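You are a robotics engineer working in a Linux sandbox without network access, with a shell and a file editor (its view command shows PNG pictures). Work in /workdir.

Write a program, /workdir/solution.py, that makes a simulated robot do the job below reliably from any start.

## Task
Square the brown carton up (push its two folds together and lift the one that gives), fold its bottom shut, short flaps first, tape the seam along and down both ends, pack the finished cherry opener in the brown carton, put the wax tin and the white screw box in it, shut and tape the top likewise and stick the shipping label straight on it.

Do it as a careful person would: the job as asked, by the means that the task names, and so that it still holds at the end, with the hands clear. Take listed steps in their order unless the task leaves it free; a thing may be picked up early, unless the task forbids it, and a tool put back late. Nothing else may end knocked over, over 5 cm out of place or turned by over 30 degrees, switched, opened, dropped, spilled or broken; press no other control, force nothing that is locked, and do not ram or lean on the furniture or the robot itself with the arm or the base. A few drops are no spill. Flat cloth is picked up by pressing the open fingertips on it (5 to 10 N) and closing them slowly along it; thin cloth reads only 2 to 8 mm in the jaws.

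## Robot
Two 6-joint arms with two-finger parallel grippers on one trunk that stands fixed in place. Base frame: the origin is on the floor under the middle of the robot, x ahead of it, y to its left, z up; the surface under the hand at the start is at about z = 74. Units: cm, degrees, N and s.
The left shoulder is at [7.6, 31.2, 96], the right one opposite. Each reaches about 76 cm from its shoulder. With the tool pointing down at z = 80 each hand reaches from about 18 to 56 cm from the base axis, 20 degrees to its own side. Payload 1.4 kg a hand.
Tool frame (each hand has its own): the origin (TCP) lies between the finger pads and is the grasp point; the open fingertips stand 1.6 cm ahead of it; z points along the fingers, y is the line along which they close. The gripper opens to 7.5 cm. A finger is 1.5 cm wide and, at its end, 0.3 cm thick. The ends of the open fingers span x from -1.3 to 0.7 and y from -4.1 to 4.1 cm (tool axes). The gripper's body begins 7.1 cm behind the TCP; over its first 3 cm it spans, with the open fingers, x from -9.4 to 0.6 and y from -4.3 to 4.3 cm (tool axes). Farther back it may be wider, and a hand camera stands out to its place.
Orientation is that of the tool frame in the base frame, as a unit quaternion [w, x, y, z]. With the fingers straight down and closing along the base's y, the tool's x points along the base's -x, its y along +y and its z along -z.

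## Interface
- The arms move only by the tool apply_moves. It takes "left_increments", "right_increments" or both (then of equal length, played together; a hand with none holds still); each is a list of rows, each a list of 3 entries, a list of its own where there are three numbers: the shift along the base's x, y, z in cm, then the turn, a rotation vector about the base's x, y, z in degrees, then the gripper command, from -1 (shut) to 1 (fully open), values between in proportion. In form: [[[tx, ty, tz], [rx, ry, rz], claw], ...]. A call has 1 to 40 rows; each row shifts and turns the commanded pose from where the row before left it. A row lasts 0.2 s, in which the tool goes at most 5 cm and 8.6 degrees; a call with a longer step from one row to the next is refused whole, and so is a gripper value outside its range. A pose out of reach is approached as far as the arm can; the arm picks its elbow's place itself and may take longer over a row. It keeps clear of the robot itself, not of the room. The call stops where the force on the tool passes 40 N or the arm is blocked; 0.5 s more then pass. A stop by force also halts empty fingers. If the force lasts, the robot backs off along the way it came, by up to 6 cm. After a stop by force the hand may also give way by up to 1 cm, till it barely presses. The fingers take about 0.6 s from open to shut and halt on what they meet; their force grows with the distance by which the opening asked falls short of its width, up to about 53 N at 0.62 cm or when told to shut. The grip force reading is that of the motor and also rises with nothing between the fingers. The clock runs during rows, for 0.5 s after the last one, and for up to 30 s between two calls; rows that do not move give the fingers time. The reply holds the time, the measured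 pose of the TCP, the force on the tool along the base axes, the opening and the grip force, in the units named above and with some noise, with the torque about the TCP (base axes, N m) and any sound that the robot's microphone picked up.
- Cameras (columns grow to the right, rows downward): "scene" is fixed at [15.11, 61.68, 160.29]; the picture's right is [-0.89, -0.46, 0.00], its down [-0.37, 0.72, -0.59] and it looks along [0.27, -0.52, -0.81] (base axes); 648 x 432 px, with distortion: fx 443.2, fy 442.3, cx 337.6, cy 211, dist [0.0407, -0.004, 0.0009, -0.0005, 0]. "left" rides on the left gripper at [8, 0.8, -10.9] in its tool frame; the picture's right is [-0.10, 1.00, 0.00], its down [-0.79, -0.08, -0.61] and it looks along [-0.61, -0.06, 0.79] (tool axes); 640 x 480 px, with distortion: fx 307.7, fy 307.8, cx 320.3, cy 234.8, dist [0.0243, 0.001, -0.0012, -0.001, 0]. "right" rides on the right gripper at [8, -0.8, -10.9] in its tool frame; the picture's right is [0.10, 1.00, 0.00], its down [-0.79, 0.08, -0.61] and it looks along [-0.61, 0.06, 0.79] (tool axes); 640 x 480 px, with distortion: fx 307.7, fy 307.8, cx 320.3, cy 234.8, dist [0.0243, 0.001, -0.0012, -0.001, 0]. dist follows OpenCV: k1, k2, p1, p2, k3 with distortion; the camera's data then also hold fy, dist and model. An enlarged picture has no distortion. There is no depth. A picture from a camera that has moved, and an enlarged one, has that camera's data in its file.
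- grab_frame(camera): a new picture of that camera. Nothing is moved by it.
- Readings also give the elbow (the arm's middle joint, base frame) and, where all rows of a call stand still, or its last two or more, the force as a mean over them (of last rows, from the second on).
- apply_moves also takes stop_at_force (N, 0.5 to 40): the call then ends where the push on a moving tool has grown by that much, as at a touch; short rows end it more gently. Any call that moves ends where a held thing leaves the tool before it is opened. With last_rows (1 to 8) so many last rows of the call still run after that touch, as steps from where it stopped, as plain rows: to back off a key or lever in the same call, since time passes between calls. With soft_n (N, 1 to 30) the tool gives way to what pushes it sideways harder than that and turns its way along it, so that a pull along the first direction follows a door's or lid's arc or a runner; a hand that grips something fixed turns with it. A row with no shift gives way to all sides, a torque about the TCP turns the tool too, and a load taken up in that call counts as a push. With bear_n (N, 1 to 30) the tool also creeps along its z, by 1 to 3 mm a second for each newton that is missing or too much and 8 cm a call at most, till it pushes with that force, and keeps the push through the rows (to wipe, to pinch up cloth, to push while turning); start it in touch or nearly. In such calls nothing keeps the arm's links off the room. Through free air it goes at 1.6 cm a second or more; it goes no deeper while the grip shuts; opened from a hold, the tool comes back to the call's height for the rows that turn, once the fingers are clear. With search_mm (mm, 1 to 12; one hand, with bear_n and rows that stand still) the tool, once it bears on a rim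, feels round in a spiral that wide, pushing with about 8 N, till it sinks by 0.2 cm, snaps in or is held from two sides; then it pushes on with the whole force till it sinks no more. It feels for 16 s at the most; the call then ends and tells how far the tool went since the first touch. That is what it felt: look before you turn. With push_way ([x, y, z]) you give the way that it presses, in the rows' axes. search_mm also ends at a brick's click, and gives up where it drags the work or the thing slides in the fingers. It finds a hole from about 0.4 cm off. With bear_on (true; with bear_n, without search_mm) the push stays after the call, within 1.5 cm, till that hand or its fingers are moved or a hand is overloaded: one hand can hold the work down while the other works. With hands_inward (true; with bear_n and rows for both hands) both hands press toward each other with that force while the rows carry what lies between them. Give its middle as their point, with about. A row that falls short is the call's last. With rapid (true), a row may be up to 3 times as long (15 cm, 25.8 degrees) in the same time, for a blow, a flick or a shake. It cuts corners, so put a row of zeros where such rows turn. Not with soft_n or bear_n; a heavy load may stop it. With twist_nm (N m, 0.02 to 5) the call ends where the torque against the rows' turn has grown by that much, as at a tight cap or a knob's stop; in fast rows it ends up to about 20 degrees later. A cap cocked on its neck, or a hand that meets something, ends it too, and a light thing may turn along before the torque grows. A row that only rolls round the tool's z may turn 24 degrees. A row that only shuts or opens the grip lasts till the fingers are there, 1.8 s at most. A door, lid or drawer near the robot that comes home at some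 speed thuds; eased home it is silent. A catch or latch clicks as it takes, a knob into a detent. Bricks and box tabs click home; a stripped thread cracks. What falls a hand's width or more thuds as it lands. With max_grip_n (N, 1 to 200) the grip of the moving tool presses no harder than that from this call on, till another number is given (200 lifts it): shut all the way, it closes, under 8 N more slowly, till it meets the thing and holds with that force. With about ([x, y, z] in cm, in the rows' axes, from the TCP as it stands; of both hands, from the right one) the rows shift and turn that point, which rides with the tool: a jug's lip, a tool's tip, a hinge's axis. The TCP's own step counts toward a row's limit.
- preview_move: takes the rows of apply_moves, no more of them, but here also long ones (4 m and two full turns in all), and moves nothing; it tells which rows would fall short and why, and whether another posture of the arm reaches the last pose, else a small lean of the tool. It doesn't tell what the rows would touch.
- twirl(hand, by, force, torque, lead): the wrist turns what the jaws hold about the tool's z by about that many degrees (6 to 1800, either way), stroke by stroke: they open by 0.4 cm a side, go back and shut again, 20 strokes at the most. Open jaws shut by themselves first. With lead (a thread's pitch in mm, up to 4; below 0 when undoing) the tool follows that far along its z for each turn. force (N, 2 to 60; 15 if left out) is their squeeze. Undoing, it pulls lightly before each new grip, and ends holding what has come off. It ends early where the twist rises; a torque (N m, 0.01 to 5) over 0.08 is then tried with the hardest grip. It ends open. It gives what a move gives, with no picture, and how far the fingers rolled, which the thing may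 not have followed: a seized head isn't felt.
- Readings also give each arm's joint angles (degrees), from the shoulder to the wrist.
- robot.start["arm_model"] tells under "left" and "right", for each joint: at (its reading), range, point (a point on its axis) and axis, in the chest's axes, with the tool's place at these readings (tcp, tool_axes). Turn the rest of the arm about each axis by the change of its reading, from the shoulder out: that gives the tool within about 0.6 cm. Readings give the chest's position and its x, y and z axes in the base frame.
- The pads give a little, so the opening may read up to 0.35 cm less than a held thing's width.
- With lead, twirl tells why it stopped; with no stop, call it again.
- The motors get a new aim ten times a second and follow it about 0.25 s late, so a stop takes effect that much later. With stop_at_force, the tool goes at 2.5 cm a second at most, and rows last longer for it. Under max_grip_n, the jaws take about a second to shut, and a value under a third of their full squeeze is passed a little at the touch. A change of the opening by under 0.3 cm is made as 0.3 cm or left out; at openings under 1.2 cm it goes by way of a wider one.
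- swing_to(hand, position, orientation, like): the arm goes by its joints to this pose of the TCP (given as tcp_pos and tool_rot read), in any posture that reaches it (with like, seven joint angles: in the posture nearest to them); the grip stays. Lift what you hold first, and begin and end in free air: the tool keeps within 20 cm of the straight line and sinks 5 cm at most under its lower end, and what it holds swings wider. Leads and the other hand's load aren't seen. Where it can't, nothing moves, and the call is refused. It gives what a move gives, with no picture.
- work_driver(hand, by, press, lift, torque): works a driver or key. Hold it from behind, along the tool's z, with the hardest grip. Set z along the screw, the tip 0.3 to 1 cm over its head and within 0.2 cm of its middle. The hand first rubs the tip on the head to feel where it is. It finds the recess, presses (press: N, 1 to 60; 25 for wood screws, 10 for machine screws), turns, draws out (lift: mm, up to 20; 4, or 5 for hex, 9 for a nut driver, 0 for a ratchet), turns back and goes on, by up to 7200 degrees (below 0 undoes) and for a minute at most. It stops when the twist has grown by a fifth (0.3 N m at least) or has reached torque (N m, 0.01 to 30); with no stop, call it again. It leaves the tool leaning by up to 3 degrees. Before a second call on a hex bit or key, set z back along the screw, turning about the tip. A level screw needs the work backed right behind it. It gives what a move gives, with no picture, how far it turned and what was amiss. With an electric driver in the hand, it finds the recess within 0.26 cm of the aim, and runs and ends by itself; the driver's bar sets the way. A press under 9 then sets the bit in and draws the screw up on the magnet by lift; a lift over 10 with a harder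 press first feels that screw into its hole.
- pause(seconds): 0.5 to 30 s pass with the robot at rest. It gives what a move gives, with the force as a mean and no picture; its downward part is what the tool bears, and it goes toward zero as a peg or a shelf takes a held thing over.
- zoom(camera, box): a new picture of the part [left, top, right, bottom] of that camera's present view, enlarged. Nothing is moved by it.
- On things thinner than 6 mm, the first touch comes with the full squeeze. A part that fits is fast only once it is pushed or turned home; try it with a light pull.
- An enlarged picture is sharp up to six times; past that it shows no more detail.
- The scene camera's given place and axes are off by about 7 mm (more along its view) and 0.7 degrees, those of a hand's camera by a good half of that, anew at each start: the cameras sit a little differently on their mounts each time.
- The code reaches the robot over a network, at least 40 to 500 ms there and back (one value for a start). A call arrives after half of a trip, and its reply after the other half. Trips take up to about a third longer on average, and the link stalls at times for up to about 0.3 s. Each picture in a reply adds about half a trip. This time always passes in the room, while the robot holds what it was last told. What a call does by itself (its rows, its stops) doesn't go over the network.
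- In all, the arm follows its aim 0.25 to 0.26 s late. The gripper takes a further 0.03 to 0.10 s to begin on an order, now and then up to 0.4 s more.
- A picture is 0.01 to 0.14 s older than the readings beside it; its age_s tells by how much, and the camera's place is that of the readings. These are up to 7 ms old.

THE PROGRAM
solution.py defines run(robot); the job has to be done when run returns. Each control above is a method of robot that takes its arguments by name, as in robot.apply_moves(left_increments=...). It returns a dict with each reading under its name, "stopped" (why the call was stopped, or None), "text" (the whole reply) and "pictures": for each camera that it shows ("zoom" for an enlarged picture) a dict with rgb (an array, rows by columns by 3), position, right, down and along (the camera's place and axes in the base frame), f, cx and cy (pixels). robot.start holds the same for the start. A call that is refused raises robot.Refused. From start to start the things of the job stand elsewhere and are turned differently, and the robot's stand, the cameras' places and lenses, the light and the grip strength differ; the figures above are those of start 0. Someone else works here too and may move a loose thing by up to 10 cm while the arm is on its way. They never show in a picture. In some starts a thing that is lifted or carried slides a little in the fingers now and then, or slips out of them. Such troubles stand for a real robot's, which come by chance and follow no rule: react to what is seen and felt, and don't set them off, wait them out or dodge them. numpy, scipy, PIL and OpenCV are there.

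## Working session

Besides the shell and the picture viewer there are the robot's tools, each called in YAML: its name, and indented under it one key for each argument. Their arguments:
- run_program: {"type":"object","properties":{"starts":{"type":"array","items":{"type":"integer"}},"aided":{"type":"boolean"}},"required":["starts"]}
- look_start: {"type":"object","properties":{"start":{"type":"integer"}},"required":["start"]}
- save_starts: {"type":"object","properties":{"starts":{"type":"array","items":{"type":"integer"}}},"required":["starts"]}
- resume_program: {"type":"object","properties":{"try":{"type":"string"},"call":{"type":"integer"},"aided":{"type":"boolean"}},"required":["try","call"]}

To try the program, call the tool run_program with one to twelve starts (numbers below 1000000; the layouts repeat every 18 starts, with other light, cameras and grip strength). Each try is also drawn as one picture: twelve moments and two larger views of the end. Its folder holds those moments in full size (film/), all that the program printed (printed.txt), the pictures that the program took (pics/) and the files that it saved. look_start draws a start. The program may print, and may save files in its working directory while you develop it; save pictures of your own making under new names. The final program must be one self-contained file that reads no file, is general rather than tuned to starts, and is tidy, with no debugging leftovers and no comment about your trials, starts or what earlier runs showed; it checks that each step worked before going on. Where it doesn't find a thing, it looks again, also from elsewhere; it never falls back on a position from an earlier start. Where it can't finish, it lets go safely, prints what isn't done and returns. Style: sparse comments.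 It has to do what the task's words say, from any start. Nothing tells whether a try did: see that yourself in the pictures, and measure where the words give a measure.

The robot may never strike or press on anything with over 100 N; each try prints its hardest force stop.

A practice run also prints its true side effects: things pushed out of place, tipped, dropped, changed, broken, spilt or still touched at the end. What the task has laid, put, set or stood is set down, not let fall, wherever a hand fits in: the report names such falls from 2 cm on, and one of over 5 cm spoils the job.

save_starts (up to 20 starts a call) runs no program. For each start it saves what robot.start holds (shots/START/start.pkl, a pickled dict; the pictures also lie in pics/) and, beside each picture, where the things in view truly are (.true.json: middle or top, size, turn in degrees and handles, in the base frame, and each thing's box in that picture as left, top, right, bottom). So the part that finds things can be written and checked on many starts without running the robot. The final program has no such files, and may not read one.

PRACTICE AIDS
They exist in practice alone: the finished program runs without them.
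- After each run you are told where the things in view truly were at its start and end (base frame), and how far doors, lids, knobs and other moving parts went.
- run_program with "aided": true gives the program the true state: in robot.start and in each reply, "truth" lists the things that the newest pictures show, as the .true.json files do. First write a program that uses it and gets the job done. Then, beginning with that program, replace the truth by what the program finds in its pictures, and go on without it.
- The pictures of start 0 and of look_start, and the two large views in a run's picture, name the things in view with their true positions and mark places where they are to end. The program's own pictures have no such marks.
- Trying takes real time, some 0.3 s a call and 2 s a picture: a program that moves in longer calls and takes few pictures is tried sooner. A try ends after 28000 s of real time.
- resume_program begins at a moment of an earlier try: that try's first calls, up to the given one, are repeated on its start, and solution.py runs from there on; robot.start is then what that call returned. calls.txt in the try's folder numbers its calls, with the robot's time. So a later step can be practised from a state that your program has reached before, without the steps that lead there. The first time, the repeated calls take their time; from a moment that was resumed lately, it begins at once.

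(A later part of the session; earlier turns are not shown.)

```bash
cd /workdir && cat src/70_hands.py src/75_tape.py
```

```text
# ---------------------------------------------------------------- carrying

GUN_BALLS = np.vstack([[(0, 0, 1.4, 1.4), (0, 0, 4.4, 1.4), (-3, 2.5, GUN_RISE, 2.9)], vec([-18, -21, -24, -28], HANDLE_Y, GUN_RISE, 1.7),
                       vec(*sincos(np.arange(0, 360, 60)), 0, 0) * 3.2 + (-10.6, 5.95, GUN_RISE, 2.9)])
OPENER_BALLS = np.vstack([vec(*(OPENER_SIDE * (1, s) - 0.95 * unit(OPENER_SIDE ** 3 * (1, 8 * s))).T, 0.95, 0.95) for s in (1, 0, -1)])

# For each thing: the widths where it is held, the grip, its weight, the centre of that, and balls that cover it.
Heft = namedtuple("Heft", "widths grip weight centre balls")
HEFTS = {
    "gun": Heft([2.2], 200, 4.0, vec(-12, 4.5, 2.6), GUN_BALLS),
    "opener": Heft([3.7], 200, 3.5, vec(-3, 0, 1.2), OPENER_BALLS),
    "tin": Heft([5.0], 20, 0.4, EZ, vec(*sincos(np.arange(0, 360, 60)), 0, 0) * 1.5 + (0, 0, 1.1, 1.1)),
    "label": Heft([0], 200, 0, LABEL_RISE * EZ, vec(*grid((-2, 1.5, 4.7), (-2.8, 2.8)), LABEL_RISE, 1)),
    "box": Heft([4.0, 6.4], 15, 0.3, EZ, vec(*grid((-1.8, 0, 1.8), (-1, 1)), 1, 1)),
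}


class Hands(Carton):
    """Picks things up, hands them over and sets them down."""

    def grasp(self, arm, name):
        heft = HEFTS[name]
        self.settle(arm)
        self.grip(arm, 0, heft.grip)
        if not heft.widths[0] - 0.6 < arm.opening < heft.widths[-1] + 0.6:
            raise Trouble(f"the {name} is not between the fingers")

    def hold(self, arm, name, grip):
        arm.load = Load(name, inv(grip), *HEFTS[name][2:])
        self.room.pop(name, None)

    def take(self, reply):
        super().take(reply)
        for arm in self.arms:
            if self.has_lost(arm):
                raise Slipped(f"the {arm.load.name} slipped")

    @staticmethod
    def has_lost(arm):
        return arm.load and arm.opening < HEFTS[arm.load.name].widths[0] - 0.8

    def pick(self, arm, name, grips, cost=0):
        """Take a thing by the best of some grips, which are poses in its frame; returns that grip."""
        width = min(HEFTS[name].widths[-1] + 2.6, OPEN)
        for tries in range(5):
            ways = (self.place[name] @ grips)[:, None] @ at(z=[-6, 0])
            near = (norm(pos(ways[:, 0] - arm.goal), axis=1) < 2) & (norm(rotvec(ways[:, 0] @ inv(arm.goal)), axis=1) < 12)
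            way = ways[self.choose(arm, ways, cost - 0.3 * near, width=width, skip=("arms",), touch=("top", name), room=1.5)]
            if tries and norm(pos(way[0] - arm.goal)) < 2 and norm(rotvec(way[0] @ inv(arm.goal))) < 12:
                break
            self.travel(arm, way[0], width)
            if not self.locate(name, [self.snap(arm)], pos(self.place[name]), 14, 0.6):
                self.find(name, arm)
        else:
            raise Trouble(f"the {name} does not keep its place")
        self.move(arm.way(way))
        self.grasp(arm, name)
        self.hold(arm, name, inv(self.place[name]) @ way[1])
        self.shift(arm, 4 * EZ, step=0.7)
        return inv(arm.load.pose)

    def let_go(self, arm, width):
        name, pose = arm.load.name, arm.pose @ arm.load.pose
        arm.load = None
        self.move(arm.way(arm.goal), step=0.5)
        arm.relax()
        self.grip(arm, width)
        self.note(name, on_table((*pos(pose)[:2], yaw(pose))))

    def put(self, arm, places, cost=0):
        """Set the load down on the table, at the best of some places."""
        ways = at(z=[4, 1, -0.2]) @ places[:, None] @ inv(arm.load.pose)
        way = ways[self.choose(arm, ways, cost, skip=("arms",), touch=("top",), room=1.5)]
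        self.travel(arm, way[0])
        self.settle(arm)
        self.move(arm.way(way), step=0.7)
        self.let_go(arm, min(arm.opening + 2.5, OPEN))
        self.move(arm.way(arm.goal @ at(z=-6)))
        arm.idle = True

    def see_load(self, arm, views):
        """Measure how the load lies in the hand."""
        load, hand = arm.load, arm.pose
        looks = KINDS[load.name].looks
        if load.name == "gun":
            from_above = all((inv(hand @ load.pose) @ view.pose)[2, 3] > 12 for view in views)
            looks = {blue: [HANDLE] + [HUB] * from_above, orange: [ROLL, LEADER, ROLLER]}

        def pose(x):
            return at(*x[:3]) @ turn(x[3:]) @ load.pose

        def model(x):
            return {colour: placed(hand @ pose(x), parts) for colour, parts in looks.items()}

        for swing in (0, -15, 15, -35, 35):
            x, match = fit(views, model, vec(0, 0, 0, 0, swing, 0), (1, 0.5, 0.7, 1.5, 6, 2), (40, 24, 14, 8, 5, 4))
            if match > 0.45:
                arm.load = load._replace(pose=pose(x))
                return
        raise Slipped(f"the {load.name} was not seen in the hand")

    def hand_over(self, giver, grip, places):
        """Pass the load to the other hand at the best of some places."""
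        taker, name, back = self.other(giver), giver.load.name, at(z=[-7, 0])
        ways = {giver: places[:, None] @ inv(giver.load.pose) @ back, taker: places[:, None] @ grip @ back}
        self.hold(taker, name, grip)
        rating = np.min([self.rate(arm, way, 4, skip=("arms",)) for arm, way in ways.items()], (0, 2))
        taker.load = None
        k = np.argmax(rating - sum(norm(arm.solve(way[:, 1])[0] - arm.q, axis=1) for arm, way in ways.items()) / 2000)
        self.travel(giver, ways[giver][k, 1])
        self.travel(taker, ways[taker][k, 0], 6)
        self.see_load(giver, [self.snap(taker)])
        self.move(taker.way(giver.pose @ giver.load.pose @ grip @ back), step=1.5)
        self.grasp(taker, name)
        self.hold(taker, name, grip)
        giver.load = None
        self.move(giver.way(giver.goal), taker.way(taker.goal), step=0.7, batch=3)
        self.grip(giver, 6)
        self.move(giver.way(giver.goal @ back[0]), step=1.5)
        giver.idle = True


# ---------------------------------------------------------------- taping

# The gun goes from the table to the right hand, to the left hand, and the other way round to the right hand again.
ON_TABLE, LIFTED, FOR_LEFT, FOR_RIGHT = range(4)
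GUN_GRIPS = {LIFTED: at(-22, HANDLE_Y, GUN_RISE - 0.6) @ ry(180), FOR_LEFT: at(-26.6, HANDLE_Y, GUN_RISE),
             FOR_RIGHT: at(-18.8, HANDLE_Y, GUN_RISE) @ rx(180)}

# Stations of one strip, up an end wall and along the seam: outward from the middle, and upward from the hinges.
STRIP = np.vstack([vec(LONG / 2 + BOARD, [-5.3, -3.1, -0.9]), vec([11.6, 8.9, 6.2, 3.5, 0.8, -2], BOARD / 2)])
ON_WALL, HELD_BY_TAPE = 3, 6
ROLLER_RADIUS, ROLLER_FORCE = 1.2, 5.5
HANGING = ry(90) @ at(z=-GUN_RISE)


class Tape(Hands):
    """Tapes a seam in two overlapping strips: each hand does its own end, while the other holds the flaps down."""

    def __init__(self, robot):
        super().__init__(robot)
        self.gun_grips, self.gun_home, self.bare = dict(GUN_GRIPS), None, {}

    @property
    def gun_stage(self):
        if self.right.load:
            return FOR_RIGHT if self.right.load.pose[0, 0] > 0 else LIFTED
        return FOR_LEFT if self.left.load else ON_TABLE

    def bring_gun(self, stage):
        x, y, z, swing, pitch = self.random.uniform((14, 0, 110, -8, -15), (30, 6, 124, 24, 95), (4000, 5)).T
        meetings = at(x, y, z) @ rz(swing) @ ry(pitch) @ rx(90) @ at(23, -HANDLE_Y, -GUN_RISE)
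        while self.gun_stage != stage:
            then = self.gun_stage + np.sign(stage - self.gun_stage)
            if self.gun_stage == ON_TABLE:
                ahead, up, tilt = grid((0, 0.5, 1, 1.5, 2), (0, 0.5, 1, 1.4), np.arange(0, 25, 3))
                self.gun_grips[LIFTED] = self.pick(self.right, "gun", at(ahead, 0, up) @ GUN_GRIPS[LIFTED] @ ry(tilt),
                                                   np.abs(ahead - 0.5) / 20 + up / 3 + tilt / 60)
                self.gun_home = self.place["gun"] if self.gun_home is None else self.gun_home
            elif then == ON_TABLE:
                x, y = grid((0, 1, 2), (-1, 0, 1))
                self.put(self.right, at(x, y) @ self.gun_home, np.hypot(x, y) / 5)
            else:
                self.hand_over(self.arms[self.gun_stage != FOR_LEFT], self.gun_grips[then], meetings)

    def see_tape(self):
        """Note which stations of the two strips are no more orange than the card beside them."""
        ends = [self.look(arm, apply(self.mouth, vec([-7, 7, 0, 0], arm.side * vec(15, 15, 15, -3), [0, 0, -7, 0])), (24, 36),
                          vec(-0.1, arm.side, 0.9), 25, ("carton",)) for arm in self.arms]
        views = self.see_carton((LONG_FLAPS, 53), (FLAPS, 90), glances=ends)
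        for arm, end in zip(self.arms, ends):
            points = apply(self.mouth, vec(np.c_[[-1, 1, -5, 5]], arm.side * STRIP[:, 0], np.maximum(STRIP[:, 1], -4.8)))
            votes = 0
            for view in views:
                tone, seen = shown([view], lambda red, yellow, bright: red + yellow, points)
                seen[:, :ON_WALL] *= view is end
                votes += (seen[:2] * seen[2:] * np.clip(tone[:2] - tone[2:] - 0.12, -0.12, 0.3)).sum(0)
            self.bare[arm.name] = (votes < 0) | (self.state[LONG_FLAPS].min() < 75)

    def make_room_to_tape(self):
        spots = np.c_[self.state[:3], grid(np.arange(31, 43), np.arange(-4, 7, 2), (0, 5))]
        moved = on_table(spots) @ inv(on_table(self.state))
        merit = np.minimum(self.gap(apply(moved, edge_points(self.room["carton"]))) / 2, self.footing(spots.T) / 1.5).clip(max=1)
        for arm, stage in zip(self.arms, (FOR_LEFT, FOR_RIGHT)):
            way = self.gun_poses(arm, 0, *STRIP.T, np.arange(len(STRIP)) < ON_WALL, 1) @ GUN_GRIPS[stage]
            way = np.concatenate([way, at(z=11) @ way[-1:], at(z=-3) @ way[::3]])
            merit = np.minimum(merit, self.rate(arm, moved[:, None] @ way, skip=("arms", "carton")).min(1))
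        for k in np.argsort(norm(spots.T - (*WORK_SPOT, 0), axis=1) / 50 - merit):
            if merit[0] > min(merit[k] - 0.2, 0.6):
                return
            if self.plan_carry(self.state[:3], spots[:, k], self.turns)[0] > 0.2:
                return self.carry(spots[:, k], self.turns)

    def tape_seam(self):
        if self.gun_stage == ON_TABLE:
            if "gun" not in self.room:
                self.find("gun", self.right)
            self.see_tape()
            self.make_room_to_tape()
        for arm, stage in zip(self.arms, (FOR_LEFT, FOR_RIGHT)):
            if self.bare[arm.name][:-1].any():
                self.bring_gun(stage)
                self.lay_strip(arm)
        self.bring_gun(ON_TABLE)
        self.see_tape()
        if any(bare[:-1].any() for bare in self.bare.values()):
            raise Trouble("the seam is not taped all along")

    def gun_poses(self, arm, aside, out, up, on_wall, gap):
        """The gun with its roller over points of the carton; on_wall is 1 on the end wall and 0 on top."""
        spots = vec(aside, out, up) + vec(0, on_wall, np.logical_not(on_wall)) * (vec(gap) + ROLLER_RADIUS)
        tilt = np.where(on_wall, -4, 10 - 3 * np.asarray(gap))
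        return self.mouth @ at(spots[..., 0]) @ rz(90 - 90 * arm.side) @ at(0, *spots.T[1:]) @ rx(tilt) @ HANGING

    def roller_way(self, arm, aside, out, up, on_wall, gap=0, force=0, drag=0):
        push = along(self.mouth, -vec(0, arm.side * np.maximum(on_wall, drag), np.logical_not(on_wall)) * vec(force))
        return arm.way(self.gun_poses(arm, aside, out, up, on_wall, gap) @ inv(arm.load.pose), push, apply(arm.load.pose, GUN_RISE * EZ))

    def holder_poses(self, arm, out, up):
        return self.mouth @ at(0, arm.side * np.asarray(out), up) @ lean(arm, 90, 38)

    def rips(self, *ways):
        """Follow ways with the roller; whether tape was heard to come off the roll."""
        self.heard = ""
        for way in ways:
            self.move(way, step=0.7)
        return "rip" in self.heard

    def lay_strip(self, arm):
        holder, bare = self.other(arm), self.bare[arm.name]
        self.travel(arm, self.gun_poses(arm, 0, 18, 4, 1, 0) @ inv(arm.load.pose))
        self.see_carton()
        roll = corners(placed(arm.pose @ arm.load.pose, [ROLL]))
        self.see_load(arm, [self.look(holder, roll, (22, 36), vec(x * arm.side, holder.side, 0.3), 20, ("carton",)) for x in (0.15, 0.7)])
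        self.travel(holder, self.holder_poses(holder, 4, 8), 6.2)
        self.settle(holder)
        self.move(holder.way(self.holder_poses(holder, 4, [4, 2, 0.3]), np.outer([1, 8, 16], -EZ)), step=0.8)

        aside = 0
        self.move(self.roller_way(arm, aside, STRIP[0, 0], [3, STRIP[0, 1]], 1, 1.5))
        self.settle(arm)
        for k, station in enumerate(STRIP):
            on_wall = int(k < ON_WALL)
            first = station if k == 0 else vec(14, station[1]) if k == ON_WALL else STRIP[k - 1]
            if k == ON_WALL:
                self.move(self.roller_way(arm, aside, [STRIP[0, 0]] * 2 + [14], [-0.5, 2.4, 0], [1, 1, 0], [0, 0.2, 1.2]), step=0.7)
                self.settle(arm)
            if k == HELD_BY_TAPE:
                self.move(holder.way(self.holder_poses(holder, [4, 19], [4, 5])))
                self.note_carton(FLAPS, 90)
            land = [self.roller_way(arm, aside, *first, on_wall, 0, [0, ROLLER_FORCE])] * (k in (0, ON_WALL))
            if not self.rips(*land, self.roller_way(arm, aside, *station, on_wall, 0, ROLLER_FORCE, 0.1)) and bare[k]:
                aside = self.seek_seam(arm, aside, first, station, on_wall)
            bare[k] = False
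        self.bare[holder.name][-2:] = False
        self.move(self.roller_way(arm, aside, *STRIP[-1], 0, [0, 11]), step=1.2)
        holder.idle = True

    def seek_seam(self, arm, aside, first, last, on_wall):
        """Roll a stretch again, farther and farther to each side, till the tape takes."""
        stretch = np.array([last, last, first, first, first, last]).T
        for offset in aside + vec(1, -1, 2, -2) * (-1 if aside > 0 else 1):
            if self.rips(self.roller_way(arm, offset, *stretch, on_wall, vec(0, 1, 1, 0, 0, 0), vec(0, 0, 0, 0, 1, 1) * (ROLLER_FORCE + 1))):
                return offset
        return aside
```

```bash
cd /workdir && cat src/80_pack.py src/85_label.py src/90_job.py; cat dev/t2.py; cat dev/cases.py
```

```text
# ---------------------------------------------------------------- packing

FLOOR = 2 * BOARD
RESTS = at([2.2, 8.4, -10], 0, 1.9)  # flat places on the opener
HEIGHTS = vec(26, 22, 19, 16, 12, 8, 4, 1.5)


def grips_on(name):
    """Grips in a thing's frame, with the hand leaning toward its camera, and what each costs."""
    if name == "opener":
        spin, tilt = grid((0, 180), (0, -12, -24))
        return at(-3.5, 0, 3.6) @ rz(spin) @ ry(180 - tilt), np.abs(tilt) ** 0.5 / 5
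    spin, askew, tilt, short = grid(np.arange(0, 360, 90), np.arange(-42, 43, 7), (0, 10, 20, 30, 40, 48, 54), (0, 1, 2))
    cost = (tilt / 80) ** 2 + (short * 2 if name == "tin" else short / 4 + (askew / 35) ** 2 + spin % 180 / 600)
    return at(z=1.8 + 0.5 * ramp(tilt, 45, 54)) @ rz(spin + askew) @ at(-short) @ ry(180 - tilt), cost


class Packing(Tape):
    """Lowers the opener to the carton's floor, and sets the small things on it."""

    def way_in(self, arm, name, grip):
        """The best way from above the flaps down to a free place, and its rating. High up, the hand leans toward its shoulder."""
        spots, askew = [FLOOR * EZ], vec(0)
        if name != "opener":
            taken = [pos(T) for other, T in self.packed.items() if other != "opener"]
            spots, askew = [p for p in pos(self.packed["opener"] @ RESTS) if all(norm(p - q) > 4 for q in taken)], vec(0, -10, 10)
        places = on_table(self.state) @ np.concatenate([at(*p) @ rz(askew - 90 * arm.side - yaw(grip)) for p in spots])
        how = dict(room=1, skip=("arms", name), touch=("top",))
        below, k = self.best(arm, at(z=HEIGHTS[-2:]) @ places[:, None] @ grip, **how)
        pitch, slant, level = (a[:, None] for a in grid(np.arange(0, 25, 6), np.arange(0, 31, 6), (2, 6, 10)))
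        share, middle = ramp(HEIGHTS, level, HEIGHTS[0]), at(*pos(places[k]))
        ways = at(0, 0.5 * arm.side * (HEIGHTS > 10), HEIGHTS) @ middle @ rx(-arm.side * slant * share) @ ry(-pitch * share) @ inv(middle) @ places[k] @ grip
        above, k = self.best(arm, ways[:, :-2], (pitch + slant)[:, 0] / 300, **how)
        return above if name == "opener" else min(above, below + 0.5), ways[k]

    def plan_packing(self, name):
        """How well a thing can be packed from where it lies, by which hand, and what each grip then costs."""
        grips, cost = grips_on(name)
        kinds = np.round(grips[:, 2, 2] + (grips[:, 1, 1] if name == "opener" else 0), 3)
        plans = []
        for arm in self.arms:
            inward = np.zeros(len(grips))
            for kind in set(kinds):
                grip = grips[kinds == kind][cost[kinds == kind].argmin()]
                arm.load = Load(name, inv(grip), *HEFTS[name][2:])
                inward[kinds == kind] = self.way_in(arm, name, grip)[0]
                arm.load = None
            total = cost + np.clip(0.6 - inward, 0, 1)
            plans.append(((self.rate_grips(arm, name, self.place[name] @ grips) - total).max(), arm, total))
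        return max(plans, key=lambda plan: plan[0])

    def rate_grips(self, arm, name, poses):
        return merit_of(self.rate(arm, poses, 1.5, skip=("arms", name), width=OPEN, touch=("top",)))

    def take_up(self, name):
        """Pick a thing up for packing; one that lies awkwardly is first set down in a handier place."""
        self.find(name, self.left)
        grips = grips_on(name)[0]
        for tries in range(3):
            merit, arm, cost = self.plan_packing(name)
            self.pick(arm, name, grips, cost)
            if merit > 0.25 or tries == 2:
                return arm
            x, y, spin = grid(np.arange(-15, 13, 3), np.arange(-12, 13, 3), (0, -25, 25))
            places, good = at(x, y) @ self.place[name] @ rz(spin), np.argsort(cost)[:60]
            merits = (self.rate_grips(arm, name, places[:, None] @ grips[good]) - cost[good]).max(1)
            tight = np.maximum(3 - self.gap(apply(places, corners(KINDS[name].bulk)), ()), 0)
            self.put(arm, places, tight + norm(vec(x, y, spin / 5), axis=1) / 80 - merits)

    def pack(self, name):
        arm = next((arm for arm in self.arms if arm.load), None)
        if not arm:
            if name not in self.room and self.see_inside(name):
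                return
            if name == "opener":
                self.see_carton()
                self.centre_carton()
            arm = self.take_up(name)
        self.lower_in(arm, name)
        if not self.see_inside(name):
            raise Trouble(f"the {name} is not in the carton")

    def lower_in(self, arm, name):
        self.see_carton()
        if name == "opener":
            self.see_load(arm, [self.snap(arm)])
        rating, way = self.way_in(arm, name, inv(arm.load.pose))
        if rating < -0.7:
            raise Trouble(f"the {name} does not go in as it is held")
        self.travel(arm, way[0])
        for poses in np.split(np.concatenate([way, at(z=-HEIGHTS[-1]) @ way[-1:]]), [2, 4, 8]):
            self.settle(arm)
            self.move(arm.way(poses), step=1)
            if (arm.pose - arm.goal)[2, 3] > 1.2:
                self.move(arm.way(way[way[:, 2, 3] > arm.goal[2, 3]][::-1]))
                raise Trouble(f"the {name} caught on the carton")
        self.let_go(arm, min(arm.opening + 2, OPEN))
        del self.room[name]
        self.move(arm.way(way[::-1]))

    def see_inside(self, name):
        """Whether a patch of the thing's colour shows in the carton; its place there is noted."""
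        floor, spots = on_table(self.state), vec(*np.meshgrid(np.arange(-7.5, 8, 0.5), np.arange(-14, 14.5, 0.5)), FLOOR + 3)
        view = self.look(self.left, apply(floor, spots[::56, ::30].reshape(-1, 3)), (30, 42), EZ, 14, ("carton",))
        colour = {"opener": cherry, "tin": lemon, "box": white_or_blue}[name]
        share = cv2.blur(shown([view], colour, apply(floor, spots))[0], (7, 7), borderType=cv2.BORDER_CONSTANT)
        if share.max() > 0.65:
            lengthwise = at(z=FLOOR) @ rz(90 * np.sign(yaw(self.place[name])))
            self.packed[name] = lengthwise if name == "opener" else at(*spots.reshape(-1, 3)[share.argmax()] - 1.1 * EZ)
            self.note_carton()
        return name in self.packed


# ---------------------------------------------------------------- labelling

PINCHED, DROOP = -4.1, 12
LABEL_SPOT = at(WIDE / 4 + 0.1, 0, BOARD / 2 - LABEL_RISE) @ rz(90)


def label_grips(aside, askew, roll, pitch=0, droop=DROOP):
    return at(PINCHED, aside, LABEL_RISE) @ ry(-droop) @ rz(askew) @ ry(90 + pitch) @ rz(roll) @ BY_TIP


class Labelling(Packing):
    """The right hand pinches the label where it stands out of its feeder and lays it on; the left presses it down."""

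    def label_ways(self, grips):
        """For each grip and slope, the way that sets the free edge on the carton and lowers the pinched end; and the slopes' costs."""
        slopes = np.arange(24, 70, 6)[:, None]
        now = slopes + (10 - slopes) * vec(0, 0, 0, 0.5, 1)
        bent = at(5.7, 0, LABEL_RISE + vec(5, 1.5, 0, 0, 0)) @ ry(now) @ at(PINCHED - 5.7) @ ry(slopes - now) @ at(-PINCHED, 0, -LABEL_RISE)
        return self.mouth @ LABEL_SPOT @ bent @ grips[..., None, None, :, :], slopes[:, 0] / 60

    def take_label(self, arm):
        place = self.find("label", arm)
        self.room["feeder"] = placed(place, [FEEDER])
        pinch = grid((-2, 0, 2), np.arange(-80, 41, 10), (-90, 90))
        laying, cost = self.label_ways(label_grips(*pinch))
        merit = (merit_of(self.rate(arm, laying[:, :, ::4], 1, skip=("arms",), width=0, touch=("carton",)).min(2)) - cost).max(1)
        pitch = np.arange(5, 46, 5)[:, None]
        ways = place @ at([-4, 0]) @ label_grips(*pinch, pitch, 0).reshape(-1, 1, 4, 4)
        cost = np.abs(pinch[0]) / 10 + np.abs(pinch[1]) / 100 + (pitch / 45) ** 2 - merit
        k = self.choose(arm, ways, cost.ravel(), width=3, skip=("label", "arms"), touch=("feeder",), room=1.5)
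        self.travel(arm, ways[k, 0], 3)
        self.settle(arm)
        self.move(arm.way(ways[k, 1]), step=0.7)
        self.grasp(arm, "label")
        self.hold(arm, "label", label_grips(*pinch)[k % len(merit)])
        self.move(arm.way(at(*along(place, vec([-1.5, -3], 0, [4, 11])).T) @ arm.goal), step=0.7)

    def presser_poses(self, ys, ups):
        return self.mouth @ at(LABEL_SPOT[0, 3], ys, ups) @ lean(self.left, 90, 30)

    def press_label(self, y):
        self.move(self.left.way(self.presser_poses(y, [2.5, 0.5, 0.3]), np.outer([0, 1, 8], -EZ)), step=0.8)

    def lay_label(self, arm):
        ways, cost = self.label_ways(inv(arm.load.pose))
        k = self.choose(arm, ways, cost, skip=("arms",), touch=("carton",), room=1)
        self.travel(arm, ways[k, 0])
        self.settle(arm)
        self.see_load(arm, [self.look(self.left, corners(placed(arm.pose @ arm.load.pose, [LABEL])), (22, 30), vec(0, 0.5, 1), 20)])
        way = self.label_ways(inv(arm.load.pose))[0][k]
        self.travel(self.left, self.presser_poses(8, 4), 4)
        self.move(arm.way(way[:2], point=apply(arm.load.pose, vec(5.7, 0, LABEL_RISE))), step=1)
        self.settle(*self.arms, within=0.2)
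        arm.load = None
        self.move(arm.way(way[2:]), step=0.5)
        self.press_label(4.2)
        self.grip(arm, 1.5)
        back = -unit(arm.goal[:3, 2] * (1, 1, 0) + EY)
        self.move(arm.way(at(*vec(5 * back, 8 * back + 4 * EZ)) @ arm.goal), step=0.7)
        self.shift(self.left, 3 * EZ)

    def see_label(self):
        """Whether the label lies straight on the carton's top."""
        spot = self.mouth @ LABEL_SPOT
        view = self.look(self.right, corners(placed(spot, [LABEL])), (22, 32), skip=("carton",))
        x, match = fit([view], lambda x: {white: placed(spot @ at(*x[:2]) @ rz(x[2]), [LABEL])}, (0, 0, 0), (2, 2, 10), (40, 24, 12, 6, 4))
        return match > 0.5 and abs(x[2]) < 10

    def stick_label(self):
        self.see_carton()
        if "label" in self.room or not (self.right.load or self.see_label()):
            self.take_label(self.right)
        if self.right.load:
            self.lay_label(self.right)
        self.travel(self.left, self.presser_poses(4.2, 3.3), 4)
        for y in np.linspace(4.2, -4.6, 5):
            self.press_label(y)
            self.shift(self.left, 2.5 * EZ)
        self.rest(self.left)
        if not self.see_label():
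            raise Trouble("the label is not straight on the carton")


class Job(Labelling):
    @property
    def troubles(self):
        return Trouble, self.robot.Refused

    def steps(self):
        return [("look round", self.look_round), ("square the carton up", self.square_up),
                ("turn its bottom up", lambda: self.turn_carton(1)),
                ("fold the bottom's short flaps", self.fold_short_flaps),
                ("fold the bottom's long flaps", self.fold_long_flaps),
                ("tape the bottom", self.tape_seam), ("turn the carton upright", self.turn_upright),
                ("pack the opener", lambda: self.pack("opener")), ("put the tin in", lambda: self.pack("tin")),
                ("put the screw box in", lambda: self.pack("box")),
                ("fold the top's short flaps", self.fold_short_flaps),
                ("fold the top's long flaps", self.fold_long_flaps),
                ("tape the top", self.tape_seam), ("stick the label on", self.stick_label)]

    def work(self, first=0):
        steps = self.steps()
        for k in range(first, len(steps)):
            try:
                self.attempt(k, steps[k][1])
            except self.troubles as trouble:
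                print(f"Stopped: {trouble}. Not done: " + "; ".join(name for name, _ in steps[k:]) + ".")
                break
        self.clear_hands()

    def clear_hands(self):
        """Set down whatever is still held and draw both arms away."""
        for arm in self.arms:
            if arm.load:
                name = arm.load.name
                spots = at(*grid(*[np.arange(-12, 13, 3)] * 2))
                with suppress(*self.troubles):
                    if name == "gun":
                        self.bring_gun(ON_TABLE)
                    else:
                        self.put(arm, spots @ self.place[name], norm(pos(spots), axis=1) / 20)
        for arm in self.arms * 2:
            with suppress(*self.troubles):
                self.rest(arm)

    def attempt(self, k, step):
        for left in reversed(range(6)):
            try:
                return step()
            except self.troubles as trouble:
                self.back_off(trouble)
                if not left:
                    raise

    def back_off(self, trouble):
        """Stop pushing, free the empty hands, and draw each back where it is most in the clear."""
        for arm in self.arms:
            arm.relax()
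            if self.has_lost(arm) or isinstance(trouble, Slipped) and arm.opening < 0.5:
                arm.load = None
            if not arm.load:
                arm.width = min(arm.opening + 2, OPEN)
        with suppress(*self.troubles):
            self.move(*[arm.way(arm.goal) for arm in self.arms], step=0.5)
        for arm in self.arms:
            ways = at(*(unit(self.random.randn(200, 1, 3) + EZ) * np.c_[[1, 2.5, 4]]).transpose(2, 0, 1)) @ arm.pose
            with suppress(*self.troubles):
                if self.rate(arm, arm.pose[None])[0] < 0.5:
                    self.move(arm.way(ways[self.rate(arm, ways, 4).sum(1).argmax()]), step=1)
                self.anchor(arm)


def run(robot):
    Job(robot).work()
exec(open('/workdir/dev/cases.py').read())
np.set_printoptions(precision=1)
def behind(points, eye, solid):
    local, eye = apply(inv(solid.frame), points), apply(inv(solid.frame), eye)
    cuts = np.array([(bound - local) / (eye - local + 1e-9) for bound in (solid.corners.min(0), solid.corners.max(0))])
    return np.maximum(cuts.min(0).max(-1), 0.02) < cuts.max(0).min(-1)
A=np.arange(-6,103,3)
def curves(j,V,x):
    cameras=[v.pose for v in V]
    def model(p):
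        for view, camera, wobble in zip(V, cameras, p[8:].reshape(-1, 3)): view.pose = camera @ at(z=-30) @ turn(wobble) @ at(z=30)
        return {brown: j.standing(p, j.turns) + placed(on_table(p), [block((-7.5, 7.5), (-14, 14), (1, HIGH))])}
    w=np.tile((.25,.25,.4),len(V)); p,m=fit(V,model,np.r_[x,0*w],np.r_[3,3,8,2,1,1,1,1,w],(36,24,14,8,5,4)); S=model(p)[brown]
    G=[]
    for v in V:
        L=np.log(v.rgb[...,0]+np.float32(20)); G.append(ramp(cv2.morphologyEx(L,cv2.MORPH_GRADIENT,np.ones((5,5))),.12,.24))
    out=[]
    for i in range(4):
        k=3*i+1+j.sealed; flap=S[k]; end=2*j.sealed-1; length=(LONG,WIDE)[i%2]
        rim=np.vstack([vec(end*FLAP,np.linspace(.5,length-.5,20),0),vec(*grid(end*np.linspace(3,8,6),(.15,length-.15)),0)])
        P=apply(flap.frame@ry(-end*(A-p[4+i])),rim); tot=cnt=0
        for v,g in zip(V,G):
            uv=v.project(P); seen=(sample(v.hidden,uv,1.)==0)&~np.any([behind(P,pos(v.pose),s) for n,s in enumerate(S) if n!=k],0)&(norm(P-pos(v.pose),axis=-1)>15)
            tot=tot+(seen*sample(g,uv)).sum(1); cnt=cnt+seen.sum(1)
        out.append(tot/np.maximum(cnt,12))
    for v,c in zip(V,cameras): v.pose=c
    return np.array(out),p[:8],m
for f in sorted(glob.glob('/tmp/cases/see*'))[int(sys.argv[1])::2]:
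    j,V,D,T=case(f)
    if T is None or ('_5_' in f and int(f[-7:-4])>126) or not D or not j.turns: continue
    t=np.where(np.isnan(T[0]),j.state,T[0]); C,p,m=curves(j,V,j.state); o=[]
    for i,c in enumerate(C):
        if i%2 and t[4:8:2].max()>20: continue
        near=np.abs(A-t[4+i])<8; far=(np.abs(A-t[4+i])>14)&(A<70)
        o.append(f'{t[4+i]:3.0f}:{c[near].max():.2f}/{c[far].max():.2f}@{A[far][c[far].argmax()]:2d}'+('*' if c[far].max()>(c[near].max()-.12 if t[4+i]<70 else .65) else ' '))
    print(f[18:-4],len(V),*o)
exec(open('/workdir/dev/lib.py').read())
DEV.offline=True
def case(f):
    if '/' not in f: f=f'/tmp/cases/see_{f}.pkl'
    C=pickle.load(open(f,'rb')); j=DEV.job=thaw(C['job'],None); V=[]
    for a,(raw,o) in zip(j.arms,C['arms']): a.raw,a.opening=raw,o
    for d in C['views']: v=View.__new__(View); v.__dict__=dict(d,arm=getattr(j,d['arm'])); V.append(v)
    return j,V,C['doubts'],C['truth']
def marks(v,solids,colour=brown,reach=4):
    pairs,share,normal=outline(v,solids); P=corners(solids); uv=v.project(P[pairs[:,0]]*(1-share)+P[pairs[:,1]]*share); im=v.rgb.copy()
    if len(uv):
        gap,good,clear=find_edges(v,(255*colour(*v.tones())).astype(np.uint8),uv,normal,reach)
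        for p,g,k,c in zip(uv,gap,good,clear): cv2.circle(im,(int(p[0]),int(p[1])),2,(0,255,0) if k and abs(g)<.7*reach else (255,255,0) if k else (255,0,0) if c else (0,0,255),-1)
    return im
```

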